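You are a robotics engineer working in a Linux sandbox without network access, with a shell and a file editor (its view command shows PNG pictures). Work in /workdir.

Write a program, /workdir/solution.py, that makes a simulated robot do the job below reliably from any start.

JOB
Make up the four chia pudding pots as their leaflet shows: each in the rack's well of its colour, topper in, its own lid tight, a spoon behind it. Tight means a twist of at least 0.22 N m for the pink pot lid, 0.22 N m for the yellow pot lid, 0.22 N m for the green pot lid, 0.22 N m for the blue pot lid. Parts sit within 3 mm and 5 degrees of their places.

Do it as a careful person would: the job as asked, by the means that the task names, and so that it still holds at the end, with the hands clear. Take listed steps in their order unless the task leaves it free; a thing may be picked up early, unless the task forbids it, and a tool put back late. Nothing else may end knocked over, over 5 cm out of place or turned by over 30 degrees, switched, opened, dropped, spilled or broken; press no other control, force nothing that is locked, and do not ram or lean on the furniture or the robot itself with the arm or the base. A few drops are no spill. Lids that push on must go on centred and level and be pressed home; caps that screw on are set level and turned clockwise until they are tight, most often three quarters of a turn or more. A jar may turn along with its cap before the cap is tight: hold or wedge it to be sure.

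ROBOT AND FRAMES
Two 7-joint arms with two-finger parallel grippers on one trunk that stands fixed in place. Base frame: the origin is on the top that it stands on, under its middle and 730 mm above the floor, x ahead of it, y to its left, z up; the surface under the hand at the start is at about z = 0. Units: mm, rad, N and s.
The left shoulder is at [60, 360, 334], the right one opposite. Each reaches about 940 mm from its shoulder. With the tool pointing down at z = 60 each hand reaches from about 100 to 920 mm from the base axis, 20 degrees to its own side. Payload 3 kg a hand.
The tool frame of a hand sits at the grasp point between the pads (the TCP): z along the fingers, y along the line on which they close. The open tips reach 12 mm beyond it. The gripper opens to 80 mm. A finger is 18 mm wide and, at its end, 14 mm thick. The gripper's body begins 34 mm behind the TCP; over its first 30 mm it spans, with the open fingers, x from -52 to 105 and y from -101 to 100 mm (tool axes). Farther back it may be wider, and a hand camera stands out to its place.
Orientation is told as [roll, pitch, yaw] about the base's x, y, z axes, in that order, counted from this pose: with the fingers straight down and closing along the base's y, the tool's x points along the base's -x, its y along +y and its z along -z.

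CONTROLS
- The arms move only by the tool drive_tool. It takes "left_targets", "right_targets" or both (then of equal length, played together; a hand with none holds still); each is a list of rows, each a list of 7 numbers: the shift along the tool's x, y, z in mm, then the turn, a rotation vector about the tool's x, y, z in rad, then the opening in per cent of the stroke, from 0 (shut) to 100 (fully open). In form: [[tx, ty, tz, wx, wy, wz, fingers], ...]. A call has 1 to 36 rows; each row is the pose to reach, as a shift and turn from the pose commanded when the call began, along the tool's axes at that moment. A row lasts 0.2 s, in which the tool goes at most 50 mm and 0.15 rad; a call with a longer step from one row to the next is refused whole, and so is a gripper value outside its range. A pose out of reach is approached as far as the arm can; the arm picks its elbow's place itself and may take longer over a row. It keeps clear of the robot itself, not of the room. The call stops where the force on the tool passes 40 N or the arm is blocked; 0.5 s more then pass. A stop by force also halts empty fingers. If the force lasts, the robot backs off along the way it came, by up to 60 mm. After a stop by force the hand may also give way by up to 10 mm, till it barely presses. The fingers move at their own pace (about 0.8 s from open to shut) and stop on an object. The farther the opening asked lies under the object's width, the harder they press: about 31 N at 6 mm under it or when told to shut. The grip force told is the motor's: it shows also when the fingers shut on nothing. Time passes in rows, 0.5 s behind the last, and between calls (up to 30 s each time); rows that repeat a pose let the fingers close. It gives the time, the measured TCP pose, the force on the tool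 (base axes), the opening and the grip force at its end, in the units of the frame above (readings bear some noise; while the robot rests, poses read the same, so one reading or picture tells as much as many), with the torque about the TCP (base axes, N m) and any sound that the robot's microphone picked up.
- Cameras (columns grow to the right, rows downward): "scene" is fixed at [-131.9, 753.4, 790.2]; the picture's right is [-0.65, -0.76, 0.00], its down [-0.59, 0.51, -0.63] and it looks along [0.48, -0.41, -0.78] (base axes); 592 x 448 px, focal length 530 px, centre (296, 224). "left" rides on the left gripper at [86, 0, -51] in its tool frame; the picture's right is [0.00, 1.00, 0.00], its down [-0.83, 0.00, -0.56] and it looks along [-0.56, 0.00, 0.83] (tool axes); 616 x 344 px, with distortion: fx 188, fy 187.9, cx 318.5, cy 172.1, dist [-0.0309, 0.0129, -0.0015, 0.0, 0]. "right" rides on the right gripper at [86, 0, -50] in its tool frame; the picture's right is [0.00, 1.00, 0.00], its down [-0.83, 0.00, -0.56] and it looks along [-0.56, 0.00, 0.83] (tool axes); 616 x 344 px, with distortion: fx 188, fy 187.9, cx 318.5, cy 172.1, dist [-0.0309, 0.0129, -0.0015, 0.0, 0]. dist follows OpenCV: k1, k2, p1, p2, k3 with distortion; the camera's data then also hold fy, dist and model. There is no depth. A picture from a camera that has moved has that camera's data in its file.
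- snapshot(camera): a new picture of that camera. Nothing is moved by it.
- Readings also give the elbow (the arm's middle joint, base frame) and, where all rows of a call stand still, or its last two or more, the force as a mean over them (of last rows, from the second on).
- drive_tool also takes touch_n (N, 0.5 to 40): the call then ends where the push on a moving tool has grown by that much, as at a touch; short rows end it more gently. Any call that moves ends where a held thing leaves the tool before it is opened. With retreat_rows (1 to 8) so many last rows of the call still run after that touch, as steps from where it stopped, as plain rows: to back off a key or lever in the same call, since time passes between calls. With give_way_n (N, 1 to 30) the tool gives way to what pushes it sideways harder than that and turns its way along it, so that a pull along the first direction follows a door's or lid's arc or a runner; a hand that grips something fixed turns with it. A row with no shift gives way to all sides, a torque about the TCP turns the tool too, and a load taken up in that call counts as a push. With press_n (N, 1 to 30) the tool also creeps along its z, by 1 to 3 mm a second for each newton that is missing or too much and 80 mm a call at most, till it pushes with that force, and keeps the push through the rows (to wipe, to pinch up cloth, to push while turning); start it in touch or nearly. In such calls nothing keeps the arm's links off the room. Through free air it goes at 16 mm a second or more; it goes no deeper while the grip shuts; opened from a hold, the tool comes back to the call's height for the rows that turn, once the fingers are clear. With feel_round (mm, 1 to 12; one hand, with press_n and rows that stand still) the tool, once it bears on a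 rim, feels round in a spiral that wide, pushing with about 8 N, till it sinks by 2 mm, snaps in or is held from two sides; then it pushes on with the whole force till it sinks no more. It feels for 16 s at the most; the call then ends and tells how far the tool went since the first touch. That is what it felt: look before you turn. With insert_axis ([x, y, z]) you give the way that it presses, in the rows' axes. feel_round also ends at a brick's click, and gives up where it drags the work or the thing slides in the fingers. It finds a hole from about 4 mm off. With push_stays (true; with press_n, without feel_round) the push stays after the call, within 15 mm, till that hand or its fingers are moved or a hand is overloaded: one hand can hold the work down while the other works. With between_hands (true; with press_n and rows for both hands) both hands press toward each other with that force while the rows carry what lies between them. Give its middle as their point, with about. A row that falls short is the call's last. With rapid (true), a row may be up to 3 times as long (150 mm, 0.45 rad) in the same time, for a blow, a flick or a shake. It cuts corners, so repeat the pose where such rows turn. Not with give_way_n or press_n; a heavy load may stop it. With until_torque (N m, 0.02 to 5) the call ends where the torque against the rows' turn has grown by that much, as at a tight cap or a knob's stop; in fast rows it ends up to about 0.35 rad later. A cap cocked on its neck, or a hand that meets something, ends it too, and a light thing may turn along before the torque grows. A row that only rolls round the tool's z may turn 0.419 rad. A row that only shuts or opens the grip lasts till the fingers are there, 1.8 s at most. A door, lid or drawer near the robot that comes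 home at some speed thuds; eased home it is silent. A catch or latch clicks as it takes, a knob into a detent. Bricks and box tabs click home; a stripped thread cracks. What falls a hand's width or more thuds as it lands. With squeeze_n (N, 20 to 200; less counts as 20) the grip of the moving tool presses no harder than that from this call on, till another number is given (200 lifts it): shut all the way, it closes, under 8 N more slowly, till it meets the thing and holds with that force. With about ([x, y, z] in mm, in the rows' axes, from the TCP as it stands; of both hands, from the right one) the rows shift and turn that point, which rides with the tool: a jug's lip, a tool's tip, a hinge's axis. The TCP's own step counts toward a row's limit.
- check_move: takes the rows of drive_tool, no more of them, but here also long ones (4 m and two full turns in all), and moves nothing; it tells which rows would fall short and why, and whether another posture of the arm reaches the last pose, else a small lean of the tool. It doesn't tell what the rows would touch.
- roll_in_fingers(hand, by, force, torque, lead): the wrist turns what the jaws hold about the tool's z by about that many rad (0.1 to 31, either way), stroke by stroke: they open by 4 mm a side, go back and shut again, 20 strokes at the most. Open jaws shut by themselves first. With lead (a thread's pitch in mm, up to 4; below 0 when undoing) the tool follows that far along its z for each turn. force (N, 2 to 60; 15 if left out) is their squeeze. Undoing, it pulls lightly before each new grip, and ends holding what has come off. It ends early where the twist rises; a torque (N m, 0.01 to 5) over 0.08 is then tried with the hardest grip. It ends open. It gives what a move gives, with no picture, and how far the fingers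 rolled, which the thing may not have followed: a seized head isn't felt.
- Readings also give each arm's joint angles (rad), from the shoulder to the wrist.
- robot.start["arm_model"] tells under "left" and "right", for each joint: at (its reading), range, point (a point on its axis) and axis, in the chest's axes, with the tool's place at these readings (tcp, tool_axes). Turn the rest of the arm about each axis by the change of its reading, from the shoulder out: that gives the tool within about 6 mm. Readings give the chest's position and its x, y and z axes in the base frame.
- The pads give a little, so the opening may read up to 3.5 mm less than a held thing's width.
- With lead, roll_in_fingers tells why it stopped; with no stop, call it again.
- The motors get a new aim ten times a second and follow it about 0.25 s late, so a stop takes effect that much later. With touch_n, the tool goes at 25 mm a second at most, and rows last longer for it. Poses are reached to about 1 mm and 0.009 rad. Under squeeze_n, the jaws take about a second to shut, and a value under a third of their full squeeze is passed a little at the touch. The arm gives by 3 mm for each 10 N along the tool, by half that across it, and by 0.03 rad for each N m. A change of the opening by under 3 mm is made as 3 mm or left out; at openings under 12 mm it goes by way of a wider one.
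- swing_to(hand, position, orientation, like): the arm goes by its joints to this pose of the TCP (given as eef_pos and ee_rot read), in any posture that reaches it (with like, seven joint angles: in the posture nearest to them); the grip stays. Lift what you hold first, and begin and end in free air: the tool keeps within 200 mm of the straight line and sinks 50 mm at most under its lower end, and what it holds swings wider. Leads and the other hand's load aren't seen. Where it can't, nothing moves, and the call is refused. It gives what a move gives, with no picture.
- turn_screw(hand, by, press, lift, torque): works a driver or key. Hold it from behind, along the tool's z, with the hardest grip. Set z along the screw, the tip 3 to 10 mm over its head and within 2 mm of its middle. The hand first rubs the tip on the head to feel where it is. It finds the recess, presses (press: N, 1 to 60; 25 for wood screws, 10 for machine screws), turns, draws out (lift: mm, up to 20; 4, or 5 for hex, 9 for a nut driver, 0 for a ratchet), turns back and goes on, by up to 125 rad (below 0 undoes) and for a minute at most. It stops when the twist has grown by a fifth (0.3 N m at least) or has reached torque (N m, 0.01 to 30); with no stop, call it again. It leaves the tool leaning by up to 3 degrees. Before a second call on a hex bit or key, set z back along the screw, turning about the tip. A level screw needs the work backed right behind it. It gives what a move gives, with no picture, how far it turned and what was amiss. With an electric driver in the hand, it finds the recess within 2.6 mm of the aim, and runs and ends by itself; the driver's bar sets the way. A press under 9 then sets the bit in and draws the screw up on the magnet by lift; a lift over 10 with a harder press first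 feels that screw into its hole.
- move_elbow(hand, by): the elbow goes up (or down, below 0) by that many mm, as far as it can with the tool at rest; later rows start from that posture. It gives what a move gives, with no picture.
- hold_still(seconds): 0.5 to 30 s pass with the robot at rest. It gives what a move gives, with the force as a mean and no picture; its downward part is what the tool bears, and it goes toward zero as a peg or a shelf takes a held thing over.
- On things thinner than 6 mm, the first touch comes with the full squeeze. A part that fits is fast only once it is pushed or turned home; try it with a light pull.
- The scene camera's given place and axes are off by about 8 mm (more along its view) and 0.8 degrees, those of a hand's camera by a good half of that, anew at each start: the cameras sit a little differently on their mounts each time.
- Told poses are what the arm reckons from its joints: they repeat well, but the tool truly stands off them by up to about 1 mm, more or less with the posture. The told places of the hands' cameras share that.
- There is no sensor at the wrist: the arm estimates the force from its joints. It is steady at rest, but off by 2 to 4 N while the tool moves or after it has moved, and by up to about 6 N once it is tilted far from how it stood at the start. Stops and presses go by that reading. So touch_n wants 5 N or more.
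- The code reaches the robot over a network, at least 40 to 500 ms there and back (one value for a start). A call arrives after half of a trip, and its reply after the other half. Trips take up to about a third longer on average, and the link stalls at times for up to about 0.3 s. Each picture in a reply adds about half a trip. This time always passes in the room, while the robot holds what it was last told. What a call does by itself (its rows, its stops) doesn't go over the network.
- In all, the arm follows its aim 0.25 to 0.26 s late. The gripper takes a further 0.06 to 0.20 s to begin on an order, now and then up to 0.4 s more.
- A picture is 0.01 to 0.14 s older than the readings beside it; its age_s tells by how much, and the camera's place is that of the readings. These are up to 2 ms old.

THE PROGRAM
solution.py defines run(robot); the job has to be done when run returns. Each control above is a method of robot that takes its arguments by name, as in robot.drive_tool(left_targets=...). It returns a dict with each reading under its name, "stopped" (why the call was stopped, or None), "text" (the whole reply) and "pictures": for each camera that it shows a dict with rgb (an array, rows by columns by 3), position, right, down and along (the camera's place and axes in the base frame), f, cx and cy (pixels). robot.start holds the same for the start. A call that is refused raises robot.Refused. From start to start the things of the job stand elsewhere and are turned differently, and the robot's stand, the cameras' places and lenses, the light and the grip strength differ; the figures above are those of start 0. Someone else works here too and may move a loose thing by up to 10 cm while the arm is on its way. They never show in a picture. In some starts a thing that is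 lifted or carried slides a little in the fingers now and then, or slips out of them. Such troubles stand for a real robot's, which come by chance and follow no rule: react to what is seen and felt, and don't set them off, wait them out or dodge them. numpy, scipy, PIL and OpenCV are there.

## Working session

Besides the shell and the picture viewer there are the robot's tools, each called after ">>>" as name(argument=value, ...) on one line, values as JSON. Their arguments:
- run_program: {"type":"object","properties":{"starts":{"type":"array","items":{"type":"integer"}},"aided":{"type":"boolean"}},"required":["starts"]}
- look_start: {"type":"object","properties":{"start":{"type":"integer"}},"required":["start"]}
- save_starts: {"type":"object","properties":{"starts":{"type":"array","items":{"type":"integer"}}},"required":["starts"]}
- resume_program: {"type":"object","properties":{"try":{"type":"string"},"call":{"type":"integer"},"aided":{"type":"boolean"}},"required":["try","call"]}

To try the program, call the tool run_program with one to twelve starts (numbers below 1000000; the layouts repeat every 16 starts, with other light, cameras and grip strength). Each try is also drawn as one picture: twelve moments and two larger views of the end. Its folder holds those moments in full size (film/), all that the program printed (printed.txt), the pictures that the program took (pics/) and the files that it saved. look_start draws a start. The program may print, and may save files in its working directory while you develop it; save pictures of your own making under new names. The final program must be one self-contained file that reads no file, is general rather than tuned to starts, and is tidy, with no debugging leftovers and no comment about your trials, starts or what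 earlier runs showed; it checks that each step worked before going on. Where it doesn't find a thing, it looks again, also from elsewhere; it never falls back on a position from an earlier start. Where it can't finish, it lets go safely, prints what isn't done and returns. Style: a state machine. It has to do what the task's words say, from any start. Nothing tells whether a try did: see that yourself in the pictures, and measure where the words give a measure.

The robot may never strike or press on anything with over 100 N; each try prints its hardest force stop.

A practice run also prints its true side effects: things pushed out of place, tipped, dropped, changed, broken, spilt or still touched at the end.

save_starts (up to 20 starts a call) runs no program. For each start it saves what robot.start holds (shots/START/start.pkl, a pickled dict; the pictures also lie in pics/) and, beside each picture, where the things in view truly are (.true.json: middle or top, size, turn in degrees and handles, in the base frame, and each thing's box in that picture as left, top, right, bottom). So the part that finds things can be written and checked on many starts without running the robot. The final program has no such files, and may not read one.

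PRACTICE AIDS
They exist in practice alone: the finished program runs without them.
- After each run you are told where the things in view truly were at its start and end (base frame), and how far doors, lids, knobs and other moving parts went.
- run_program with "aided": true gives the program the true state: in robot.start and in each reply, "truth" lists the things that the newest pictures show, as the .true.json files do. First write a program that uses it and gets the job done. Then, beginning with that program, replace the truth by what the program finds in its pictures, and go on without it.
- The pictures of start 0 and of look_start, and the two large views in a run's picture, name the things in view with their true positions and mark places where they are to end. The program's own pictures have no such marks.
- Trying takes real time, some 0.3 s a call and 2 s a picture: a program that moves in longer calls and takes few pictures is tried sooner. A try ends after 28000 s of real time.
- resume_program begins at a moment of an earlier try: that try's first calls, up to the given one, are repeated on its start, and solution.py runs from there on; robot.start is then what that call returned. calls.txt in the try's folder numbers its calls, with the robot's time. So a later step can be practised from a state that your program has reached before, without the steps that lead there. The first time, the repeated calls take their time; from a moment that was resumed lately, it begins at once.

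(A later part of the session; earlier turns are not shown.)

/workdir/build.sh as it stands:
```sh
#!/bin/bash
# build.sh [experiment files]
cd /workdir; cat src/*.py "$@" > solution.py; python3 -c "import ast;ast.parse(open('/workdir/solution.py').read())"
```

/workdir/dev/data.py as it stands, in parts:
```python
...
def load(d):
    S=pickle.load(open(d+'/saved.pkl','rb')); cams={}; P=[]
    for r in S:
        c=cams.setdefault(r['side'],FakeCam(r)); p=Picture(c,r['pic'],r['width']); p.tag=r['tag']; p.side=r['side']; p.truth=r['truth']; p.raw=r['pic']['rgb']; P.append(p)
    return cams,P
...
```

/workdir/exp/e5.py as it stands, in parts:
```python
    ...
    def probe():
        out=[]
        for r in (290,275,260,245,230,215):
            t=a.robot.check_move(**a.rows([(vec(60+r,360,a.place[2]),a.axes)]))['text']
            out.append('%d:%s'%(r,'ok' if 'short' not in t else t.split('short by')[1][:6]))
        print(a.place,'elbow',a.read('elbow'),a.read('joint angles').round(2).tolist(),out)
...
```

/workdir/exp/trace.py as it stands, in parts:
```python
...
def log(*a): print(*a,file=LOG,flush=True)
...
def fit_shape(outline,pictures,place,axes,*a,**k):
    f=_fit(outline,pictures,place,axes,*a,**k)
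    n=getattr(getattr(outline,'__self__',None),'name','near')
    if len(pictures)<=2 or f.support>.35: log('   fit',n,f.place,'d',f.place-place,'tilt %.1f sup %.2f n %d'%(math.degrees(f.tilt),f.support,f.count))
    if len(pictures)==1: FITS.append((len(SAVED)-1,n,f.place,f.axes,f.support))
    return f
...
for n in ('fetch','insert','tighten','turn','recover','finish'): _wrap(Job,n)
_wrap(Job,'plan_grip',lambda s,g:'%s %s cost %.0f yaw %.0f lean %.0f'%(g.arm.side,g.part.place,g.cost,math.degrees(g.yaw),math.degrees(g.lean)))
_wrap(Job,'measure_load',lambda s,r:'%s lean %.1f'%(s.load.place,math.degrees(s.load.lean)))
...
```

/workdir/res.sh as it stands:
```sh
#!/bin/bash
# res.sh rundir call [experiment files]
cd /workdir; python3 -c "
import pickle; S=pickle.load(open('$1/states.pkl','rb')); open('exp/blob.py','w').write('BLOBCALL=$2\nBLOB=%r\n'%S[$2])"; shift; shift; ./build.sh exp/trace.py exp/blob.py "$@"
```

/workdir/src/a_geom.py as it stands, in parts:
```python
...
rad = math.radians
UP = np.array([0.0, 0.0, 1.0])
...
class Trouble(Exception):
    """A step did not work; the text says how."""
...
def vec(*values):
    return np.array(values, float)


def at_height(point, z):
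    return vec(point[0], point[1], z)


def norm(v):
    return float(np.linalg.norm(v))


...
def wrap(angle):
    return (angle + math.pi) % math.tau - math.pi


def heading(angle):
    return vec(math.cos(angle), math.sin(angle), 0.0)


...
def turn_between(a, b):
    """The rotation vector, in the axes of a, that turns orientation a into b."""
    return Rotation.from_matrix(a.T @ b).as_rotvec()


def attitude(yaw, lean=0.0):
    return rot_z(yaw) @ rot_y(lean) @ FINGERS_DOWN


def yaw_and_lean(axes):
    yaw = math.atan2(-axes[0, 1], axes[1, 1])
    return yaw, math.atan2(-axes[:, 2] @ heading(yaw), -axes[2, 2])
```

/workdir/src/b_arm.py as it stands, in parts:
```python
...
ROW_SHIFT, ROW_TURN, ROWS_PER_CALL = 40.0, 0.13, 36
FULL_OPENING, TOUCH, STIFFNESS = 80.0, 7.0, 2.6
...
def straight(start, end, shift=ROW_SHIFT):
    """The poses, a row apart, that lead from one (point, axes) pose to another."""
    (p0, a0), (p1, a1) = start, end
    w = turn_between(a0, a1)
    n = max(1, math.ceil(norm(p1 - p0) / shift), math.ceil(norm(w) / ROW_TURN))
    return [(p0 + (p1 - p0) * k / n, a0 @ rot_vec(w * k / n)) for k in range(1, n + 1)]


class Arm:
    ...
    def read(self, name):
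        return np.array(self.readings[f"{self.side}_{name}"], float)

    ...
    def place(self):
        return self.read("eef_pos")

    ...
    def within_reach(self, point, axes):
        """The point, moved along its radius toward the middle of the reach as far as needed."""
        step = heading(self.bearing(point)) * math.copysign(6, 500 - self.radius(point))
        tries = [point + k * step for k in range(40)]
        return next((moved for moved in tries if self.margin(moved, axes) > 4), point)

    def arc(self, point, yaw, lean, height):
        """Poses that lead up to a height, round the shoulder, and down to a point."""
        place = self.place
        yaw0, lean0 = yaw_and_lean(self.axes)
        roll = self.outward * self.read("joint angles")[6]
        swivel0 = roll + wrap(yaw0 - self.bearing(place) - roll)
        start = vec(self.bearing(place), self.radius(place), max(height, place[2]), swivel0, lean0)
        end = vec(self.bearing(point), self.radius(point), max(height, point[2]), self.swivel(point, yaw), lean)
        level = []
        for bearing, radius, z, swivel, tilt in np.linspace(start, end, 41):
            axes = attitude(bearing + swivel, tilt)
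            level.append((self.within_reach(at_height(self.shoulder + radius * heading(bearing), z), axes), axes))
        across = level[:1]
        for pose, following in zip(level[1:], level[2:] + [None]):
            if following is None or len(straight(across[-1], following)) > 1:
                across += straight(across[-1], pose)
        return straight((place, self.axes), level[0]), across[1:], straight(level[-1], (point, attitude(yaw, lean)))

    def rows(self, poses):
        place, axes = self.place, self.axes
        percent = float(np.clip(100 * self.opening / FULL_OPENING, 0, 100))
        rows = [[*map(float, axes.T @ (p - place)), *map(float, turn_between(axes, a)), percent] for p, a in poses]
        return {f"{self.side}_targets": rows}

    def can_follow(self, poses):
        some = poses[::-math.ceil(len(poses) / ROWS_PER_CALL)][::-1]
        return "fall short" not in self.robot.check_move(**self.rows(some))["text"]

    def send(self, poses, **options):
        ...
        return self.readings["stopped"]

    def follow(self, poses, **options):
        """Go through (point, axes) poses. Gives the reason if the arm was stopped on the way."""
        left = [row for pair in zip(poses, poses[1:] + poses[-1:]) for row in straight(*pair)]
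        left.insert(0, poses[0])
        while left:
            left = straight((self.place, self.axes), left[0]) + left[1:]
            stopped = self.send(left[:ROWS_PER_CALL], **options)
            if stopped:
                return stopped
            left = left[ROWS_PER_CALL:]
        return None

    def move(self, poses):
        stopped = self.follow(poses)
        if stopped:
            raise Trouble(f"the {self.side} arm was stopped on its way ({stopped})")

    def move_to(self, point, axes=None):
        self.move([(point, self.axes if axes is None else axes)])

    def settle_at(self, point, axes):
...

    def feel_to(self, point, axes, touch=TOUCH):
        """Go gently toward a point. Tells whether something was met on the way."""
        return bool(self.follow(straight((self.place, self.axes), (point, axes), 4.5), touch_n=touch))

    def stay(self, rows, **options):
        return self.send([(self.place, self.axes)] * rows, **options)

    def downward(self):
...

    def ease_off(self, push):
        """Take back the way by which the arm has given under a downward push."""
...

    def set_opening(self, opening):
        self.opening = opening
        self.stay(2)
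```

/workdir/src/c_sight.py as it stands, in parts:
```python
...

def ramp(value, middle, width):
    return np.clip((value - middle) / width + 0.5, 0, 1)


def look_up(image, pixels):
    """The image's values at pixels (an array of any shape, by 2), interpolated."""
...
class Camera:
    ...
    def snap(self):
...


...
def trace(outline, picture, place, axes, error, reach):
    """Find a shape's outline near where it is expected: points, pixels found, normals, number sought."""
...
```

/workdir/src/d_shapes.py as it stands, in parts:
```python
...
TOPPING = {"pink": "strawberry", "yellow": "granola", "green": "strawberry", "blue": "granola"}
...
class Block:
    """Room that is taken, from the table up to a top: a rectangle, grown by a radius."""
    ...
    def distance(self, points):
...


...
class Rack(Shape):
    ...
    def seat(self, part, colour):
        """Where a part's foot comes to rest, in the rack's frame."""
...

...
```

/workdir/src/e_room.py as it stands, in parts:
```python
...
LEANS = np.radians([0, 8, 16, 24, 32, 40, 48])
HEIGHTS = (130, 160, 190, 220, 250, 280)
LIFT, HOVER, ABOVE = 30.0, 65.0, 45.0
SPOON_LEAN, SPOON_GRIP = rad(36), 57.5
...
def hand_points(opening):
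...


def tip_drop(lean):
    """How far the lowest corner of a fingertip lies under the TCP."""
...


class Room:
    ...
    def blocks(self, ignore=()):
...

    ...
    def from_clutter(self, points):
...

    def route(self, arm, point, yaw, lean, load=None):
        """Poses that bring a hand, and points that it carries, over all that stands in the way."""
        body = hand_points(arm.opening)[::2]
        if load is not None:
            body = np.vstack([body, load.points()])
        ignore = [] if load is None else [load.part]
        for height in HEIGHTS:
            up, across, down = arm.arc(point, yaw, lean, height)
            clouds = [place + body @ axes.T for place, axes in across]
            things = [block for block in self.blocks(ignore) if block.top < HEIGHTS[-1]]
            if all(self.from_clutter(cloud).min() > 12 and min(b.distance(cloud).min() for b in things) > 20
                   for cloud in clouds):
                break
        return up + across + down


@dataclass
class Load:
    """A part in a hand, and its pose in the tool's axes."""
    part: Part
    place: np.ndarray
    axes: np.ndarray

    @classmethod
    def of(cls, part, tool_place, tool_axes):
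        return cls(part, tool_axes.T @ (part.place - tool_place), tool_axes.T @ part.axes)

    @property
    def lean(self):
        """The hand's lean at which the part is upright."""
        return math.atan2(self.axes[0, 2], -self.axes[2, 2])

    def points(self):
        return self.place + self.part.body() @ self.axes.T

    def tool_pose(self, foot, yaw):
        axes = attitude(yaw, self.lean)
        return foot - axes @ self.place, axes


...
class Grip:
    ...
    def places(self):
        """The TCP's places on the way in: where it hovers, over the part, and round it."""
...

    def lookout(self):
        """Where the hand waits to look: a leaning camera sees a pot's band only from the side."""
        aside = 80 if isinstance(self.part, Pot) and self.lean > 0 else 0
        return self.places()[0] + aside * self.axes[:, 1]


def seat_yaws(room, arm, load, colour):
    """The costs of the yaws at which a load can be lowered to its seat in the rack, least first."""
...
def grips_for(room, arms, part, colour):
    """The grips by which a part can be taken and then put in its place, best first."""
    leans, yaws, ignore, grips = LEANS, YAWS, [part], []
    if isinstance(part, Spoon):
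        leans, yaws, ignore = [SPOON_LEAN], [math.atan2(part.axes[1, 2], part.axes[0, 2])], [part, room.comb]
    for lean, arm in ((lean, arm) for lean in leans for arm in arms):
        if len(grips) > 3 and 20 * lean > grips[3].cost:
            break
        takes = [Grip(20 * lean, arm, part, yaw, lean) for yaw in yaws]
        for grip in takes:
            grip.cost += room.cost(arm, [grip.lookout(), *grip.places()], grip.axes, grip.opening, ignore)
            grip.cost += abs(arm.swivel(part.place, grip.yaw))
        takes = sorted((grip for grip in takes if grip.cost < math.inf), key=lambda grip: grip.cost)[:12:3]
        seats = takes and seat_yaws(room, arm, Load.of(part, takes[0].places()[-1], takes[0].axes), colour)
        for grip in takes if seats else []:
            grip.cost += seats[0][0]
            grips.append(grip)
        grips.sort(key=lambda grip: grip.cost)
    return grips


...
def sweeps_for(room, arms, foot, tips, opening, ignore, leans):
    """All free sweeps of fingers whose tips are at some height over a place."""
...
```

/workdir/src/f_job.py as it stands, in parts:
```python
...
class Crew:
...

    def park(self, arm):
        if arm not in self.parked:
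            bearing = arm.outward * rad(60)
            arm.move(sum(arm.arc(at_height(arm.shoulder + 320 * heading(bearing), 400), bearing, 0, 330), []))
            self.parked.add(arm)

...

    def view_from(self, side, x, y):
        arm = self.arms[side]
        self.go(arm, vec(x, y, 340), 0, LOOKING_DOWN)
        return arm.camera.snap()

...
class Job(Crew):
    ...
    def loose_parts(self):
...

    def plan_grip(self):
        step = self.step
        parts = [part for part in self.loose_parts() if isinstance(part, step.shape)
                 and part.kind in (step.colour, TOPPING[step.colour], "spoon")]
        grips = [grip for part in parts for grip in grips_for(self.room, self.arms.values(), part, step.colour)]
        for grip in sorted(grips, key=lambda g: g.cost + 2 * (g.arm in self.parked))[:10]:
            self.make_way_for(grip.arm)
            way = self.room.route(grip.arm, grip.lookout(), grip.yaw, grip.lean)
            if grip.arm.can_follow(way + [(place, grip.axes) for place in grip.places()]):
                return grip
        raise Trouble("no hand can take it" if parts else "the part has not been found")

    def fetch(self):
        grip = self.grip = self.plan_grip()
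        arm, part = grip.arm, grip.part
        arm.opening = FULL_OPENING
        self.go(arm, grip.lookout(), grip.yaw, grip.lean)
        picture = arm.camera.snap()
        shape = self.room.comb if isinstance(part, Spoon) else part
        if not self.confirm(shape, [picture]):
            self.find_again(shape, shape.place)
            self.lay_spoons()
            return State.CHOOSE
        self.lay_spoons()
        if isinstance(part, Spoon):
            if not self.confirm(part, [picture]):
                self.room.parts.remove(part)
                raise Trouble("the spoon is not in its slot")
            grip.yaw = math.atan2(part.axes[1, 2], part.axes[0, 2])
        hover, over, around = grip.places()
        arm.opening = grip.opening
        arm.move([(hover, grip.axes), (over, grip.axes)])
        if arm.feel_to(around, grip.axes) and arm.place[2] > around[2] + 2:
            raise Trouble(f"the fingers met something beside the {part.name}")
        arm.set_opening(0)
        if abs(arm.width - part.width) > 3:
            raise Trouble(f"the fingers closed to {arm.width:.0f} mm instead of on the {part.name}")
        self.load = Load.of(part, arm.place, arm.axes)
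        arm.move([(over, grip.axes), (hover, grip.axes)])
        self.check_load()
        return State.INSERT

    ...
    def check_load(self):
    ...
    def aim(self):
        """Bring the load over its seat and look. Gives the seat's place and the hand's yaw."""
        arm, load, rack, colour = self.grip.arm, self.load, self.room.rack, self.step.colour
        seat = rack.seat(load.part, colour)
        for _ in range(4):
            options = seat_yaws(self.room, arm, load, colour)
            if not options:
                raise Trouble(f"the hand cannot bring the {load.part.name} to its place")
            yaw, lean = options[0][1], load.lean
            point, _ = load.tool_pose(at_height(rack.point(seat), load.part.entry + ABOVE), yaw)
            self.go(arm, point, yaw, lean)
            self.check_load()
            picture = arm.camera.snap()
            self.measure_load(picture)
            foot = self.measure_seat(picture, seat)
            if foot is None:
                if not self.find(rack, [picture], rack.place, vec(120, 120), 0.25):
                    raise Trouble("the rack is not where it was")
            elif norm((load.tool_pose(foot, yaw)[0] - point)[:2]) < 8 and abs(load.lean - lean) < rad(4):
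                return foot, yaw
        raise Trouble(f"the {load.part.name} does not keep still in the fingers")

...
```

```bash
cd /workdir && cat > dev/t_probe.py <<'EOF'
exec(open('/workdir/dev/data.py').read())
out=pickle.load(open(sys.argv[1]+'/probe.pkl','rb'))
B=dict(trunk=Block(np.zeros(3),1000,0),lbase=Block(vec(60,360,0),1000,0))
for z,y,yaw,x,why in out:
    if x is None: print(z,y,yaw,'pre',why); continue
    c=vec(x,y,z)+hand_points(80)@attitude(rad(yaw),0).T
    print(z,y,yaw,'x=%.0f'%x,why[-22:],*['%s %.0f'%(k,b.distance(c).min()) for k,b in B.items()])
EOF
python3 dev/t_probe.py runs/022_start1001; tail -3 runs/022_start1001/log.txt
```

```text
60 -120 -20 x=120 (1 is at the shoulder) trunk 70 lbase 386
60 -120 25 x=120 (1 is at the shoulder) trunk 70 lbase 382
60 -120 70 x=120 (1 is at the shoulder) trunk 74 lbase 428
60 -120 115 x=120 (1 is at the shoulder) trunk 115 lbase 429
60 -120 160 x=120 (1 is at the shoulder) trunk 116 lbase 386
60 0 -20 x=90 ok trunk 16 lbase 262
60 0 25 x=90 ok trunk 24 lbase 260
60 0 70 x=110  meet the robot's body trunk 18 lbase 309
60 0 115 x=100  meet the robot's body trunk 22 lbase 308
60 0 160 x=90 ok trunk 35 lbase 262
60 120 -20 x=90  meet the robot's body trunk 49 lbase 146
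60 120 25 x=90 ok trunk 59 lbase 140
60 120 70 x=90 ok trunk 42 lbase 188
60 120 115 x=90 ok trunk 60 lbase 187
60 120 160 x=90 ok trunk 49 lbase 146
60 220 -20 x=200  meet the robot's body trunk 197 lbase 96
60 220 25 x=200  meet the robot's body trunk 190 lbase 98
60 220 70 x=190  meet the robot's body trunk 182 lbase 96
60 220 115 x=160 uld meet the other arm trunk 177 lbase 118
60 220 160 x=160 uld meet the other arm trunk 170 lbase 121
60 290 -20 x=250  meet the robot's body trunk 282 lbase 90
60 290 25 x=210  meet the robot's body trunk 255 lbase 90
60 290 70 x=250  meet the robot's body trunk 273 lbase 101
60 290 115 x=190 uld meet the other arm trunk 253 lbase 97
60 290 160 x=190 uld meet the other arm trunk 244 lbase 94
60 360 -20 x=253  meet the robot's body trunk 337 lbase 85
60 360 25 x=253  meet the robot's body trunk 337 lbase 91
60 360 70 x=253  meet the robot's body trunk 327 lbase 93
60 360 115 x=253  meet the robot's body trunk 344 lbase 96
60 360 160 x=223 uld meet the other arm trunk 320 lbase 108
142 -120 -20 x=150 (1 is at the shoulder) trunk 83 lbase 393
142 -120 25 x=150 (1 is at the shoulder) trunk 97 lbase 386
142 -120 70 x=150 (1 is at the shoulder) trunk 91 lbase 427
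142 -120 115 x=150 (1 is at the shoulder) trunk 138 lbase 434
142 -120 160 x=150 (1 is at the shoulder) trunk 137 lbase 393
142 0 -20 x=90 ok trunk 16 lbase 262
142 0 25 x=90 ok trunk 24 lbase 260
142 0 70 x=90 ok trunk 11 lbase 307
142 0 115 x=90 ok trunk 19 lbase 307
142 0 160 x=90 ok trunk 35 lbase 262
142 120 -20 x=90 ok trunk 49 lbase 146
142 120 25 x=90 ok trunk 59 lbase 140
142 120 70 x=90 ok trunk 42 lbase 188
142 120 115 x=90 ok trunk 60 lbase 187
142 120 160 x=90 ok trunk 49 lbase 146
142 220 -20 x=180 uld meet the other arm trunk 183 lbase 89
142 220 25 x=180 uld meet the other arm trunk 179 lbase 82
142 220 70 x=180 uld meet the other arm trunk 174 lbase 92
142 220 115 x=180 uld meet the other arm trunk 186 lbase 130
142 220 160 x=180 uld meet the other arm trunk 183 lbase 131
142 290 -20 x=230 uld meet the other arm trunk 268 lbase 71
142 290 25 x=200 uld meet the other arm trunk 251 lbase 80
142 290 70 x=210 uld meet the other arm trunk 246 lbase 64
142 290 115 x=190 uld meet the other arm trunk 253 lbase 97
142 290 160 x=190 uld meet the other arm trunk 244 lbase 94
142 360 -20 x=263 uld meet the other arm trunk 343 lbase 95
142 360 25 x=263 uld meet the other arm trunk 342 lbase 100
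142 360 70 x=263 uld meet the other arm trunk 334 lbase 102
142 360 115 x=263 uld meet the other arm trunk 349 lbase 106
142 360 160 x=263 uld meet the other arm trunk 343 lbase 148
260 -120 -20 x=90 ok trunk 68 lbase 381
260 -120 25 x=90 ok trunk 47 lbase 380
260 -120 70 x=90 ok trunk 67 lbase 427
260 -120 115 x=90 ok trunk 96 lbase 426
260 -120 160 x=90 ok trunk 98 lbase 381
260 0 -20 x=90 ok trunk 16 lbase 262
260 0 25 x=90 ok trunk 24 lbase 260
260 0 70 x=90 ok trunk 11 lbase 307
260 0 115 x=90 ok trunk 19 lbase 307
260 0 160 x=90 ok trunk 35 lbase 262
260 120 -20 x=90 uld meet the other arm trunk 49 lbase 146
260 120 25 x=150 uld meet the other arm trunk 80 lbase 155
260 120 70 x=90 ok trunk 42 lbase 188
260 120 115 x=90 ok trunk 60 lbase 187
260 120 160 x=100 uld meet the other arm trunk 57 lbase 149
260 220 -20 x=250 uld meet the other arm trunk 237 lbase 125
260 220 25 x=200 uld meet the other arm trunk 190 lbase 98
260 220 70 x=240 uld meet the other arm trunk 222 lbase 126
260 220 115 x=180 uld meet the other arm trunk 186 lbase 130
260 220 160 x=190 uld meet the other arm trunk 190 lbase 137
260 290 -20 x=250 uld meet the other arm trunk 282 lbase 90
260 290 25 x=250 uld meet the other arm trunk 276 lbase 130
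260 290 70 x=240 uld meet the other arm trunk 266 lbase 92
260 290 115 x=240 uld meet the other arm trunk 278 lbase 124
260 290 160 x=200 uld meet the other arm trunk 250 lbase 104
260 360 -20 x=223 uld meet the other arm trunk 320 lbase 57
260 360 25 x=243 uld meet the other arm trunk 333 lbase 82
260 360 70 x=213 uld meet the other arm trunk 304 lbase 54
260 360 115 x=233 uld meet the other arm trunk 335 lbase 77
260 360 160 x=203 uld meet the other arm trunk 310 lbase 88
(260, 360, 70, np.float64(212.9468812791236), 'the arm would meet the other arm')
(260, 360, 115, np.float64(232.9468812791236), 'the arm would meet the other arm')
(260, 360, 160, np.float64(202.9468812791236), 'the arm would meet the other arm')
```

```bash
cd /workdir && cat > exp/e31.py <<'EOF'
def experiment(job):
    L,R=job.arms['left'],job.arms['right']
    job.step=[s for s in job.steps if s.text=='yellow lid on'][0]
    job.fetch()
    log(R.read('joint angles').tolist())
    opts=seat_yaws(job.room,R,job.load,'yellow'); log([(round(c,1),round(math.degrees(y))) for c,y in opts])
    rack=job.room.rack; load=job.load
    for c,yaw in opts[:6]:
        point,_=load.tool_pose(at_height(rack.point(rack.seat(load.part,'yellow')),load.part.entry+ABOVE),yaw)
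        way=job.room.route(R,point,yaw,load.lean,load)
        some=way[::-math.ceil(len(way)/36)][::-1]
        log(round(math.degrees(yaw)),len(way),len(some),R.robot.r.check_move(**R.rows(some))['text'])
    yaw=opts[0][1]
    point,_=load.tool_pose(at_height(rack.point(rack.seat(load.part,'yellow')),load.part.entry+ABOVE),yaw)
    way=job.room.route(R,point,yaw,load.lean,load)
    for p,a in way: log(p,np.degrees(yaw_and_lean(a)))
    log(R.robot.r.check_move(**R.rows(way[:36]))['text'])
    R.send(way[:36]); log(R.readings['text'])
EOF
./res.sh runs/021_start1001 161 exp/e31.py
```

```text
(no output)
```

>>> resume_program(try="runs/021_start1001", call=161)

```text
start 1001: the program ran to its end; ended at 482 s after 19 calls; force stops 0; side effects: cp lid1 is still touched; picture: runs/023_start1001/film.png
truly, at the start (base frame, mm): white pot rack middle [323.0, 350.0, 20.0], turned -90.0 degrees; pink pudding pot middle [393.0, 56.0, 39.0], turned -93.0 degrees; strawberry topper middle [95.0, 103.0, 13.0], turned -115.0 degrees; bamboo spoon middle [467.0, 411.0, 20.0], turned 90.0 degrees; yellow pudding pot middle [473.0, 572.0, 39.0], turned -122.0 degrees; granola topper middle [161.0, 510.0, 13.0], turned -113.0 degrees; bamboo spoon middle [467.0, 365.0, 20.0], turned 90.0 degrees; green pudding pot middle [327.0, 662.0, 39.0], turned -92.0 degrees; strawberry topper middle [321.0, 572.0, 13.0], turned -73.0 degrees; bamboo spoon middle [467.0, 319.0, 20.0], turned 90.0 degrees; blue pudding pot middle [492.0, 148.0, 39.0], turned -75.0 degrees; granola topper middle [332.0, 136.0, 13.0], turned -86.0 degrees; bamboo spoon middle [467.0, 273.0, 20.0], turned 90.0 degrees; pink pot lid middle [176.0, 628.0, 14.0], turned 97.0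 degrees; yellow pot lid middle [184.0, 216.0, 14.0], turned -72.0 degrees; green pot lid middle [555.0, 43.0, 14.0], turned -69.0 degrees
truly, at the end (base frame, mm): white pot rack middle [322.0, 352.0, 20.0], turned -90.0 degrees; pink pudding pot middle [307.0, 481.0, 45.0], turned 25.0 degrees; strawberry topper middle [308.0, 309.0, 84.0], turned -135.0 degrees; bamboo spoon middle [467.0, 411.0, 20.0], turned 90.0 degrees; yellow pudding pot middle [306.0, 395.0, 45.0], turned -162.0 degrees; granola topper middle [306.0, 222.0, 84.0], turned 147.0 degrees; bamboo spoon middle [467.0, 365.0, 20.0], turned 90.0 degrees; green pudding pot middle [308.0, 309.0, 45.0], turned 178.0 degrees; strawberry topper middle [306.0, 481.0, 84.0], turned -85.0 degrees; bamboo spoon middle [467.0, 319.0, 20.0], turned 90.0 degrees; blue pudding pot middle [307.0, 222.0, 45.0], turned -56.0 degrees; granola topper middle [306.0, 395.0, 84.0], turned 14.0 degrees; bamboo spoon middle [467.0, 273.0, 20.0], turned 90.0 degrees; pink pot lid middle [307.0, 481.0, 91.0], turned 67.0 degrees; yellow pot lid middle [234.0, 287.0, 136.0], turned 17.0 degrees; blue pot lid middle [481.0, 669.0, 14.0], turned -71.0 degrees
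```

```bash
cd /workdir && cat $(ls -d runs/* | tail -1)/log.txt | cut -c1-420 | tail -85
```

```text
#162 l13 t450 [219.5 638.  399.2] [60.1  0.1] F [-0.2  0.6  0.2] Mz 0.11 w70.4
#163 check right hand would fall short: row 22, 23 (row 22: the arm would meet the robot's body; short by 6.0 mm and 0.0 rad; no clear posture reaches the last pose from here; it does with the tool turned by [0.035, 0.524, -0.052] rad about the base axes)
#164 check right hand would fall short: row 20, 21, 22, 23 (row 20: the arm would meet the other arm; short by 33.0 mm and 2.793 rad; another posture of the arm reaches the last pose)
   plan_grip right [183.6 216.    0. ] cost 8 yaw 10 lean 8
#166 r36 t460 [338.6 123.6 162.8] [1.1 7.3] F [-1.1  1.8 -0.5] Mz 0.06 w80.0
#167 r7 t462 [192.6 217.1 114.1] [10.   7.8] F [ 0.2 -1.3  1.6] Mz 0.07 w80.0
#168 pic 0
   fit yellow lid [184.4 216.4   0. ] d [0.8 0.4 0. ] tilt 0.0 sup 0.84 n 125
#169 r4 t465 [185.  216.1  48.8] [9.9 8.1] F [-1.9  0.5  0. ] Mz 0.02 w80.0
#170 r8 t468 [184.3 216.9  19.2] [10.2  7.9] F [ 0.5 -0.5  0.7] Mz 0.01 w80.0 touch_n=7.0
#171 r2 t470 [184.4 216.8  19.2] [10.2  7.9] F [ 0.5 -0.6  0.8] Mz 0.00 w58.2
#172 r4 t472 [193.6 218.  113.8] [10.2  7.9] F [-1.9  1.2 -0.5] Mz 0.02 w58.2
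[0.211, 1.127, 1.264, 1.93, -1.08, 1.121, 1.758]
[(np.float64(3.6), 240), (np.float64(3.7), 250), (np.float64(3.7), 230), (np.float64(4.0), 220), (np.float64(6.2), 260), (np.float64(7.6), 210), (np.float64(10.8), 330), (np.float64(19.8), 200), (np.float64(25.9), 190), (np.float64(28.0), 180), (np.float64(31.0), 170)]
240 42 21 right hand would fall short: row 9, 10, 11, 12, 13, 14, 15, 16, 17, 18, 19, 20, 21 (row 9: the arm would meet the other arm; short by 8.0 mm and 0.157 rad; another posture of the arm reaches the last pose)
250 42 21 right hand would fall short: row 9, 10, 11, 12, 13, 14, 15, 16, 17, 18, 19, 20, 21 (row 9: the arm would meet the other arm; short by 11.0 mm and 0.209 rad; another posture of the arm reaches the last pose)
230 42 21 right hand would fall short: row 9, 10, 11, 12, 13, 14, 15, 16, 17, 18, 19, 20, 21 (row 9: the arm would meet the other arm; short by 5.0 mm and 0.087 rad; another posture of the arm reaches the last pose)
220 42 21 right hand would fall short: row 10, 11, 12, 13, 14, 15, 16, 17, 18, 19, 20, 21 (row 10: the arm would meet the other arm; short by 13.0 mm and 0.227 rad; another posture of the arm reaches the last pose)
260 42 21 right hand would fall short: row 9, 10, 11, 12, 13, 14, 15, 16, 17, 18, 19, 20, 21 (row 9: the arm would meet the other arm; short by 12.0 mm and 0.262 rad; another posture of the arm reaches the last pose)
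210 42 21 right hand would fall short: row 10, 11, 12, 13, 14, 15, 16, 17, 18, 19, 20, 21 (row 10: the arm would meet the other arm; short by 11.0 mm and 0.175 rad; another posture of the arm reaches the last pose)
[193.6 218.  130. ] [10.2  7.9]
[196.  222.5 130.8] [16.   7.9]
[198.5 227.1 131.6] [21.7  7.9]
[201.  231.6 132.3] [27.5  7.9]
[203.4 236.1 133.1] [33.2  7.9]
[206.  240.6 133.9] [39.   7.9]
[208.5 245.1 134.7] [44.7  7.9]
[211.1 249.6 135.5] [50.4  7.9]
[213.6 254.1 136.2] [56.2  7.9]
[216.2 258.6 137. ] [61.9  7.9]
[218.8 263.  137.8] [67.7  7.9]
[221.5 267.5 138.6] [73.4  7.9]
[224.1 272.  139.4] [79.2  7.9]
[226.8 276.4 140.1] [84.9  7.9]
[229.5 280.8 140.9] [90.7  7.9]
[232.3 285.2 141.7] [96.4  7.9]
[235.  289.7 142.5] [102.1   7.9]
[237.8 294.1 143.3] [107.9   7.9]
[240.6 298.5 144. ] [113.6   7.9]
[243.4 302.8 144.8] [119.4   7.9]
[246.2 307.2 145.6] [125.1   7.9]
[249.  311.6 146.4] [130.9   7.9]
[251.9 315.9 147.2] [136.6   7.9]
[254.8 320.3 147.9] [142.4   7.9]
[257.7 324.6 148.7] [148.1   7.9]
[260.6 329.  149.5] [153.8   7.9]
[263.6 333.3 150.3] [159.6   7.9]
[266.5 337.6 151.1] [165.3   7.9]
[269.5 341.9 151.8] [171.1   7.9]
[272.5 346.2 152.6] [176.8   7.9]
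[275.6 350.5 153.4] [-177.4    7.9]
[278.6 354.7 154.2] [-171.7    7.9]
[281.7 359.  155. ] [-166.     7.9]
[284.8 363.2 155.7] [-160.2    7.9]
[287.9 367.5 156.5] [-154.5    7.9]
[291.  371.7 157.3] [-148.7    7.9]
[294.2 375.9 158.1] [-143.     7.9]
[297.4 380.1 158.9] [-137.2    7.9]
[300.6 384.3 159.6] [-131.5    7.9]
[303.8 388.5 160.4] [-125.7    7.9]
[307.  392.7 161.2] [-120.     7.9]
[307.  392.7 161.2] [-120.     7.9]
right hand would fall short: row 17, 18, 19, 20, 21, 22, 23, 24, 25, 26, 27, 28, 29, 30, 31, 32, 33, 34, 35, 36 (row 17: the arm would meet the other arm; short by 3.0 mm and 0.052 rad; another posture of the arm reaches the last pose)
#173 r36 t482 [233.7 287.6 141.5] [98.9  8.1] F [-1.5 -0.6 -0.5] Mz 0.12 w58.2
clock: 481.7
left_eef_pos: [219.6, 638.0, 399.1]
left_ee_rot: [-0.005, 0.002, 1.049]
left_ft_force: [0.2, 1.4, 0.0]
left_moment: [-0.12, -0.12, 0.0]
left_grip_width: 70.4
left_grip_force: 0.2
left_joint angles: [-0.483, -0.857, -0.436, 2.567, -0.325, 1.391, 0.328]
left_elbow: [-123.8, 301.9, 596.9]
right_eef_pos: [233.7, 287.6, 141.5]
right_ee_rot: [-0.002, 0.142, 1.725]
right_ft_force: [-1.5, -0.6, -0.5]
right_moment: [0.14, -0.26, 0.12]
right_grip_width: 58.2
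right_grip_force: 31.0
right_joint angles: [0.428, 1.457, 1.518, 1.496, -1.429, 1.665, 0.194]
right_elbow: [312.0, -155.1, 366.1]
right hand out of reach, approached as far as the arm can: row 17 (row 17: the arm would meet the other arm; short by 3.0 mm and 0.052 rad)
right joints allow a turn about the tool's z of: [0.349, -3.84]
chest position: [-0.1, 0.1, 334.0]
chest axes: [[1.0, 0.0, 0.0], [0.0, 1.0, 0.0], [0.0, 0.0, 1.0]]
```

```bash
cd /workdir && python3 - <<'EOF'
import re
p='src/b_arm.py'; s=open(p).read()
old=s[s.index("    def arc(self"):s.index("    def rows(self")]
new='''    def arc(self, start, point, yaw, lean, height, detour):
        """Poses that lead from a pose up to a height, round the shoulder, and down to a point.

        With a detour the hand keeps that much farther ahead of the robot while it crosses and turns.
        """
        place, (yaw0, lean0) = start[0], yaw_and_lean(start[1])
        swivel0 = self.swivel(place, yaw0)
        if norm(place - self.place) < 1:
            roll = self.outward * self.read("joint angles")[6]
            swivel0 = roll + wrap(swivel0 - roll)
        first = vec(self.bearing(place), self.radius(place), max(height, place[2]), swivel0, lean0)
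        last = vec(self.bearing(point), self.radius(point), max(height, point[2]), self.swivel(point, yaw), lean)
        level = []
        for share in np.linspace(0, 1, 41):
            ahead = detour * min(1.0, 5 * share, 5 * (1 - share))
            bearing, radius, z, swivel, tilt = first + (last - first) * (ramp(share, 0.5, 0.6) if detour else share)
            axes = attitude(bearing + swivel, tilt)
            passed = at_height(self.shoulder + radius * heading(bearing), z) + vec(ahead, 0, 0)
            level.append((self.within_reach(passed, axes), axes))
        across = level[:1]
        for pose, following in zip(level[1:], level[2:] + [None]):
            if following is None or len(straight(across[-1], following)) > 1:
                across += straight(across[-1], pose)
        return straight(start, level[0]), across[1:], straight(level[-1], (point, attitude(yaw, lean)))

'''
s=s.replace(old,new)
s=s.replace('''    @property
    def width(self):''','''    @property
    def pose(self):
        return self.place, self.axes

    @property
    def width(self):''')
old=s[s.index("    def follow(self"):s.index("    def move_to(self")]
new='''    def follow(self, poses, **options):
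        """Go through (point, axes) poses. Gives the reason if the arm was stopped on the way."""
        left = poses[:1] + [row for pair in zip(poses, poses[1:]) for row in straight(*pair)] + poses[-1:]
        while left:
            rows = straight(self.pose, left[0]) + left[1:]
            rows, left = rows[:ROWS_PER_CALL], rows[ROWS_PER_CALL:]
            stopped = self.send(rows, **options)
            if stopped:
                return stopped
            if norm(self.place - rows[-1][0]) > 6 or norm(turn_between(self.axes, rows[-1][1])) > 0.08:
                raise Trouble(f"the {self.side} arm cannot go on")
        return None

    def move(self, poses):
        stopped = self.follow(poses)
        if stopped:
            raise Trouble(f"the {self.side} arm was stopped on its way ({stopped})")

'''
s=s.replace(old,new)
s=s.replace("straight((self.place, self.axes), (point, axes), 4.5)","straight(self.pose, (point, axes), 4.5)").replace("[(self.place, self.axes)] * rows","[self.pose] * rows")
s=s.replace('''    def set_opening(self''','''    def raise_elbow(self):
        self.readings = self.robot.move_elbow(hand=self.side, by=300)

    def set_opening(self''')
open(p,'w').write(s)

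p='src/a_geom.py'; s=open(p).read()
s=s.replace('''def heading(angle):''','''def ramp(value, middle, width):
    return np.clip((value - middle) / width + 0.5, 0, 1)


def heading(angle):''')
open(p,'w').write(s)
p='src/c_sight.py'; s=open(p).read()
s=s.replace('''def ramp(value, middle, width):
    return np.clip((value - middle) / width + 0.5, 0, 1)


''','')
open(p,'w').write(s)

p='src/e_room.py'; s=open(p).read()
old=s[s.index("    def route(self"):s.index("@dataclass\nclass Load")]
new='''    def route(self, arm, start, point, yaw, lean, load, detour):
        """Poses that bring a hand, and what it carries, over all that stands in the way."""
        body = hand_points(arm.opening)[::2]
        if load is not None:
            body = np.vstack([body, load.points()])
        things = [block for block in self.blocks([load and load.part]) if block.top < HEIGHTS[-1]]
        for height in HEIGHTS:
            up, across, down = arm.arc(start, point, yaw, lean, height, detour)
            clouds = (place + body @ axes.T for place, axes in across)
            if all(self.from_clutter(cloud).min() > 12 and min(b.distance(cloud).min() for b in things) > 20
                   for cloud in clouds):
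                break
        return up + across + down

    def way_to(self, arm, point, yaw, lean, load=None, before=(), after=()):
        """A route that the arm can follow between some poses before and after it, or None."""
        for detour in DETOURS:
            way = self.route(arm, before[-1] if before else arm.pose, point, yaw, lean, load, detour)
            if arm.can_follow([*before, *way, *after]):
                return way
        return None


'''
s=s.replace(old,new)
s=s.replace("LIFT, HOVER","DETOURS = (0, 90, 180)\nLIFT, HOVER")
open(p,'w').write(s)
EOF
cat exp/e1[0-5].py 2>/dev/null | grep -n "press_n\|until" | head -20; ls exp
```

```text
blob.py
e1.py
e2.py
e3.py
e30.py
e31.py
e4.py
e5.py
trace.py
util.py
```

```bash
cd /workdir && python3 - <<'EOF'
p='src/f_job.py'; s=open(p).read()
old=s[s.index("    def park(self"):s.index("    def view_from(self")]
new='''    def travel(self, arm, point, yaw, lean):
        way = self.room.way_to(arm, point, yaw, lean, self.load)
        if way is None:
            arm.raise_elbow()
            way = self.room.way_to(arm, point, yaw, lean, self.load)
        if way is None:
            raise Trouble(f"the {arm.side} arm finds no way")
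        arm.move(way)

    def park(self, arm):
        if arm not in self.parked:
            bearing = arm.outward * rad(60)
            self.travel(arm, at_height(arm.shoulder + 320 * heading(bearing), 400), bearing, 0)
            arm.raise_elbow()
            self.parked.add(arm)

    def make_way_for(self, arm):
        for other in self.arms.values():
            if other is not arm:
                self.park(other)
        self.parked.discard(arm)

    def go(self, arm, point, yaw, lean):
        self.make_way_for(arm)
        self.travel(arm, point, yaw, lean)

'''
s=s.replace(old,new)
old=s[s.index("    def plan_grip(self"):s.index("        picture = arm.camera.snap()\n        shape = self.room.comb")]
new='''    def way_to_seat(self, arm, load, before=()):
        """The yaw at which a hand can lower a load to its seat and the route there, or None."""
        rack, part = self.room.rack, load.part
        seat = rack.point(rack.seat(part, self.step.colour))
        for _, yaw in seat_yaws(self.room, arm, load, self.step.colour)[:12:2]:
            over, _ = load.tool_pose(at_height(seat, part.entry + ABOVE), yaw)
            way = self.room.way_to(arm, over, yaw, load.lean, load, before, [load.tool_pose(seat - 4 * UP, yaw)])
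            if way:
                return yaw, way
        return None

    def approach(self):
        """Bring a hand to where it can take the step's part and carry it to its place."""
        step = self.step
        parts = [part for part in self.loose_parts() if isinstance(part, step.shape)
                 and part.kind in (step.colour, TOPPING[step.colour], "spoon")]
        grips = [grip for part in parts for grip in grips_for(self.room, self.arms.values(), part, step.colour)]
        for grip in sorted(grips, key=lambda g: g.cost + 2 * (g.arm in self.parked))[:16]:
            arm, poses = grip.arm, [(place, grip.axes) for place in grip.places()]
            self.make_way_for(arm)
            arm.opening = FULL_OPENING
            way = self.room.way_to(arm, grip.lookout(), grip.yaw, grip.lean, after=poses)
            if way:
                arm.move(way)
                if self.way_to_seat(arm, grip.load(), poses + poses[::-1]):
                    return grip
        raise Trouble("no hand can take it" if parts else "the part has not been found")

    def fetch(self):
        grip = self.grip = self.approach()
        arm, part = grip.arm, grip.part
'''
s=s.replace(old,new)
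old=s[s.index("            options = seat_yaws(self.room, arm, load, colour)"):s.index("            self.check_load()\n            picture = arm.camera.snap()")]
new='''            found = self.way_to_seat(arm, load)
            if not found:
                raise Trouble(f"the hand cannot bring the {load.part.name} to its place")
            (yaw, way), lean = found, load.lean
            arm.move(way)
'''
s=s.replace(old,new).replace("norm((load.tool_pose(foot, yaw)[0] - point)[:2]) < 8","norm((load.tool_pose(foot, yaw)[0] - arm.place)[:2]) < 8")
open(p,'w').write(s)
p='src/e_room.py'; s=open(p).read()
s=s.replace('''    def lookout(self):''','''    def load(self):
        return Load.of(self.part, self.places()[-1], self.axes)

    def lookout(self):''').replace("Load.of(part, takes[0].places()[-1], takes[0].axes)","takes[0].load()")
open(p,'w').write(s)
p='exp/trace.py'; s=open(p).read()
s=s.replace("'plan_grip'","'approach'")
open(p,'w').write(s)
EOF
cat > exp/e32.py <<'EOF'
def experiment(job):
    room=job.room; lid=room.rack.contents['pink'][2]
    sw=sweeps_for(room,job.arms.values(),lid.place,lid.tips,lid.width+12,room.rack.contents['pink'],LEANS[:5])
    for s in sw: log(s.arm.side,'lean %.0f first %.0f span %.0f'%tuple(np.degrees([s.lean,s.first,s.span])))
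    s=max(sw,key=lambda s:min(s.span,3)-3*s.lean); arm=s.arm
    point=lid.place+(lid.tips+tip_drop(s.lean))*UP
    arm.opening=lid.width+12
    job.go(arm,point+45*UP,s.first,s.lean)
    pic=arm.camera.snap()
    f=fit_shape(lid.outline,[pic],lid.place,lid.axes,vec(3,3,4,.03,.03,0),(8,5,3,2))
    point=f.place+(lid.tips+tip_drop(s.lean))*UP
    ax=attitude(s.first,s.lean)
    arm.settle_at(point+30*UP,ax); arm.feel_to(point,ax)
    tot=0
    for k in range(int(math.ceil(rad(800)/s.span))):
        arm.set_opening(0)
        arm.stay(6,press_n=30,insert_axis=arm.downward()); log(arm.readings['text'][-300:] if k==0 else '')
        for a,b in zip(np.linspace(s.first,s.last,3),np.linspace(s.first,s.last,3)[1:]):
            arm.send([(arm.place,attitude(y,s.lean)) for y in np.linspace(a,b,int((a-b)/.1)+2)[1:]]+[(arm.place,attitude(b,s.lean))]*2,press_n=30,insert_axis=arm.downward())
            tot+=a-b; log('   total %.0f M'%math.degrees(tot),arm.read('moment').tolist(),arm.read('grip_force'))
        arm.ease_off(28)
        arm.set_opening(lid.width+12)
        point=at_height(point,arm.place[2])
        arm.move([(point,attitude(y,s.lean)) for y in np.linspace(s.last,s.first,5)])
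    arm.move_to(point+45*UP)
    pic=arm.camera.snap()
    f=fit_shape(lid.outline,[pic],lid.place-5*UP,lid.axes,vec(3,3,4,.03,.03,0),(8,5,3,2))
EOF
./res.sh runs/021_start1001 161 exp/e32.py
```

```text
(no output)
```

>>> resume_program(try="runs/021_start1001", call=161)

```text
start 1001: the program ran to its end; ended at 469 s after 10 calls; force stops 0; side effects: cp lid0 is still touched; picture: runs/024_start1001/film.png
truly, at the start (base frame, mm): white pot rack middle [323.0, 350.0, 20.0], turned -90.0 degrees; pink pudding pot middle [393.0, 56.0, 39.0], turned -93.0 degrees; strawberry topper middle [95.0, 103.0, 13.0], turned -115.0 degrees; bamboo spoon middle [467.0, 411.0, 20.0], turned 90.0 degrees; yellow pudding pot middle [473.0, 572.0, 39.0], turned -122.0 degrees; granola topper middle [161.0, 510.0, 13.0], turned -113.0 degrees; bamboo spoon middle [467.0, 365.0, 20.0], turned 90.0 degrees; green pudding pot middle [327.0, 662.0, 39.0], turned -92.0 degrees; strawberry topper middle [321.0, 572.0, 13.0], turned -73.0 degrees; bamboo spoon middle [467.0, 319.0, 20.0], turned 90.0 degrees; blue pudding pot middle [492.0, 148.0, 39.0], turned -75.0 degrees; granola topper middle [332.0, 136.0, 13.0], turned -86.0 degrees; bamboo spoon middle [467.0, 273.0, 20.0], turned 90.0 degrees; pink pot lid middle [176.0, 628.0, 14.0], turned 97.0 degrees; yellow pot lid middle [184.0, 216.0, 14.0], turned -72.0 degrees; green pot lid middle [555.0, 43.0, 14.0], turned -69.0 degrees
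truly, at the end (base frame, mm): white pot rack middle [322.0, 352.0, 20.0], turned -90.0 degrees; pink pudding pot middle [307.0, 479.0, 47.0], turned 26.0 degrees; strawberry topper middle [308.0, 309.0, 84.0], turned -135.0 degrees; bamboo spoon middle [467.0, 411.0, 20.0], turned 90.0 degrees; yellow pudding pot middle [307.0, 395.0, 45.0], turned -162.0 degrees; granola topper middle [306.0, 222.0, 84.0], turned 147.0 degrees; bamboo spoon middle [467.0, 365.0, 20.0], turned 90.0 degrees; green pudding pot middle [308.0, 309.0, 45.0], turned 178.0 degrees; strawberry topper middle [307.0, 479.0, 86.0], turned -84.0 degrees; bamboo spoon middle [467.0, 319.0, 20.0], turned 90.0 degrees; blue pudding pot middle [307.0, 222.0, 45.0], turned -56.0 degrees; granola topper middle [306.0, 395.0, 84.0], turned 14.0 degrees; bamboo spoon middle [467.0, 273.0, 20.0], turned 90.0 degrees; pink pot lid middle [308.0, 478.0, 91.0], turned -88.0 degrees; yellow pot lid middle [184.0, 216.0, 14.0], turned -72.0 degrees; green pot lid middle [555.0, 43.0, 14.0], turned -69.0 degrees
line 1592, in experiment
    arm.ease_off(28)
    ~~~~~~~~~~~~^^^^
  File "solution.py", line 255, in ease_off
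    self.move_to(self.place + push / STIFFNESS * UP)
    ~~~~~~~~~~~~^^^^^^^^^^^^^^^^^^^^^^^^^^^^^^^^^^^^
  File "solution.py", line 235, in move_to
    self.move([(point, self.axes if axes is None else axes)])
    ~~~~~~~~~^^^^^^^^^^^^^^^^^^^^^^^^^^^^^^^^^^^^^^^^^^^^^^^^
  File "solution.py", line 230, in move
    stopped = self.follow(poses)
  File "solution.py", line 226, in follow
    raise Trouble(f"the {self.side} arm cannot go on")
<run_path>.Trouble: the left arm cannot go on
```

```bash
cd /workdir && cat $(ls -d runs/* | tail -1)/log.txt | cut -c1-200 | tail -100
```

```text
left lean 8 first 38 span 25
left lean 16 first 93 span 130
left lean 24 first 103 span 155
left lean 32 first 113 span 175
#163 l13 t450 [306.5 479.3 142.5] [103.3  24.3] F [-1.1  0.4 -0.1] Mz 0.13 w70.4
#164 pic 0
   fit pink lid [306.  479.6  77.9] d [-0.5  0.7  0.9] tilt 0.3 sup 0.68 n 100
#165 l2 t452 [306.  479.6 128.7] [103.2  23.9] F [ 0.4 -0.6  0.2] Mz 0.09 w70.4
#166 l8 t455 [306.7 479.2  98.4] [102.7  23.9] F [-0.7 -0.4  0.2] Mz 0.07 w70.4 touch_n=7.0
#167 l2 t457 [306.9 479.3  98.5] [102.8  23.9] F [-0.6 -0.4  0.5] Mz 0.07 w58.2
#168 l6 t459 [307.7 480.2  97.9] [102.5  23.9] F [-5.6 -4.7 28.3] Mz -0.01 w58.2 press_n=30
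_grip_force: 0.0
right_joint angles: [-2.702, 1.51, 2.342, 2.47, -0.883, 1.965, 0.983]
right_elbow: [-197.1, -547.0, 410.1]
left joints allow a turn about the tool's z of: [5.061, -1.396]
chest position: [-0.2, 0.0, 334.0]
chest axes: [[1.0, 0.0, 0.0003], [0.0, 1.0, 0.0005], [-0.0003, -0.0005, 1.0]]
#169 l16 t464 [307.1 480.3  97. ] [25.7 23.8] F [-7.9  0.4 29. ] Mz 0.04 w58.2 press_n=30
   total 77 M [-0.08, 0.0, 0.04] 30.6
#170 l16 t468 [307.9 480.2  96. ] [-51.8  23.5] F [-3.8  7.8 29.3] Mz 0.15 w58.2 press_n=30
   total 155 M [-0.22, 0.01, 0.15] 30.9
#171 l2 t469 [306.6 479.5  97.4] [-52.   23.7] F [0.8 0.9 1.6] Mz 0.10 w58.2
Traceback (most recent call last):
  File "solution.py", line 1565, in run
    try: (globals().get('experiment') or Job.run)(job)
         ~~~~~~~~~~~~~~~~~~~~~~~~~~~~~~~~~~~~~~~~^^^^^
  File "solution.py", line 1592, in experiment
    arm.ease_off(28)
    ~~~~~~~~~~~~^^^^
  File "solution.py", line 255, in ease_off
    self.move_to(self.place + push / STIFFNESS * UP)
    ~~~~~~~~~~~~^^^^^^^^^^^^^^^^^^^^^^^^^^^^^^^^^^^^
  File "solution.py", line 235, in move_to
    self.move([(point, self.axes if axes is None else axes)])
    ~~~~~~~~~^^^^^^^^^^^^^^^^^^^^^^^^^^^^^^^^^^^^^^^^^^^^^^^^
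  File "solution.py", line 230, in move
    stopped = self.follow(poses)
  File "solution.py", line 226, in follow
    raise Trouble(f"the {self.side} arm cannot go on")
<run_path>.Trouble: the left arm cannot go on
```

```bash
cd /workdir && python3 - <<'EOF'
p='src/b_arm.py'; s=open(p).read()
s=s.replace("self.move_to(self.place + push / STIFFNESS * UP)","self.send([(self.place + push / STIFFNESS * UP, self.axes)] * 2)")
s=s.replace('''        self.readings = self.robot.move_elbow(hand=self.side, by=300)
''','''        """Bring the elbow back over the line to the hand if it has wandered to the side."""
        if abs(self.read("joint angles")[2]) > 0.3:
            self.readings = self.robot.move_elbow(hand=self.side, by=300)
''')
open(p,'w').write(s)
p='src/f_job.py'; s=open(p).read()
old=s[s.index("    def travel(self"):s.index("    def park(self")]
new='''    def travel(self, arm, point, yaw, lean):
        way = self.room.way_to(arm, point, yaw, lean, self.load)
        if way is None:
            raise Trouble(f"the {arm.side} arm finds no way")
        arm.travel(way)

'''
s=s.replace(old,new).replace("            arm.raise_elbow()\n            self.parked","            self.parked").replace("arm.move(way)","arm.travel(way)")
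open(p,'w').write(s)
p='src/b_arm.py'; s=open(p).read()
s=s.replace('''    def raise_elbow(self):
        """Bring the elbow back over the line to the hand if it has wandered to the side."""
''','''    def travel(self, way):
        """Follow a route, and bring the elbow back up if it has wandered to the side."""
        self.move(way)
''')
open(p,'w').write(s)
p='exp/trace.py'; s=open(p).read()
s=s.replace("""            else:
                side=""","""            elif n in('move_elbow','swing_to'):
                log('#%d %s t%.0f'%(NCALL[0],n,out['clock']),out[k['hand']+'_joint angles'],out[k['hand']+'_elbow'],out['stopped'])
            else:
                side=""")
open(p,'w').write(s)
EOF
sed -i 's/arm.ease_off(28)/arm.ease_off(22)/; s/; log(arm.readings\[.text.\]\[-300:\] if k==0 else ..)//' exp/e32.py; ./res.sh runs/021_start1001 161 exp/e32.py
```

```text
(no output)
```

>>> resume_program(try="runs/021_start1001", call=161)

```text
start 1001: the program ran to its end; ended at 590 s after 50 calls; force stops 0; side effects: none; picture: runs/025_start1001/film.png
truly, at the start (base frame, mm): white pot rack middle [323.0, 350.0, 20.0], turned -90.0 degrees; pink pudding pot middle [393.0, 56.0, 39.0], turned -93.0 degrees; strawberry topper middle [95.0, 103.0, 13.0], turned -115.0 degrees; bamboo spoon middle [467.0, 411.0, 20.0], turned 90.0 degrees; yellow pudding pot middle [473.0, 572.0, 39.0], turned -122.0 degrees; granola topper middle [161.0, 510.0, 13.0], turned -113.0 degrees; bamboo spoon middle [467.0, 365.0, 20.0], turned 90.0 degrees; green pudding pot middle [327.0, 662.0, 39.0], turned -92.0 degrees; strawberry topper middle [321.0, 572.0, 13.0], turned -73.0 degrees; bamboo spoon middle [467.0, 319.0, 20.0], turned 90.0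 degrees; blue pudding pot middle [492.0, 148.0, 39.0], turned -75.0 degrees; granola topper middle [332.0, 136.0, 13.0], turned -86.0 degrees; bamboo spoon middle [467.0, 273.0, 20.0], turned 90.0 degrees; pink pot lid middle [176.0, 628.0, 14.0], turned 97.0 degrees; yellow pot lid middle [184.0, 216.0, 14.0], turned -72.0 degrees; green pot lid middle [555.0, 43.0, 14.0], turned -69.0 degrees
truly, at the end (base frame, mm): white pot rack middle [322.0, 352.0, 20.0], turned -90.0 degrees; pink pudding pot middle [306.0, 480.0, 45.0], turned -102.0 degrees; strawberry topper middle [308.0, 310.0, 84.0], turned -135.0 degrees; bamboo spoon middle [467.0, 411.0, 20.0], turned 90.0 degrees; yellow pudding pot middle [306.0, 395.0, 45.0], turned -162.0 degrees; granola topper middle [306.0, 222.0, 84.0], turned 148.0 degrees; bamboo spoon middle [467.0, 365.0, 20.0], turned 90.0 degrees; green pudding pot middle [308.0, 309.0, 45.0], turned 178.0 degrees; strawberry topper middle [305.0, 481.0, 84.0], turned 147.0 degrees; bamboo spoon middle [467.0, 319.0, 20.0], turned 90.0 degrees; blue pudding pot middle [307.0, 222.0, 45.0], turned -55.0 degrees; granola topper middle [307.0, 395.0, 84.0], turned 14.0 degrees; bamboo spoon middle [467.0, 273.0, 20.0], turned 90.0 degrees; pink pot lid middle [306.0, 480.0, 86.0], turned -142.0 degrees; yellow pot lid middle [184.0, 216.0, 14.0], turned -72.0 degrees; green pot lid middle [555.0, 43.0, 14.0], turned -69.0 degrees
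```

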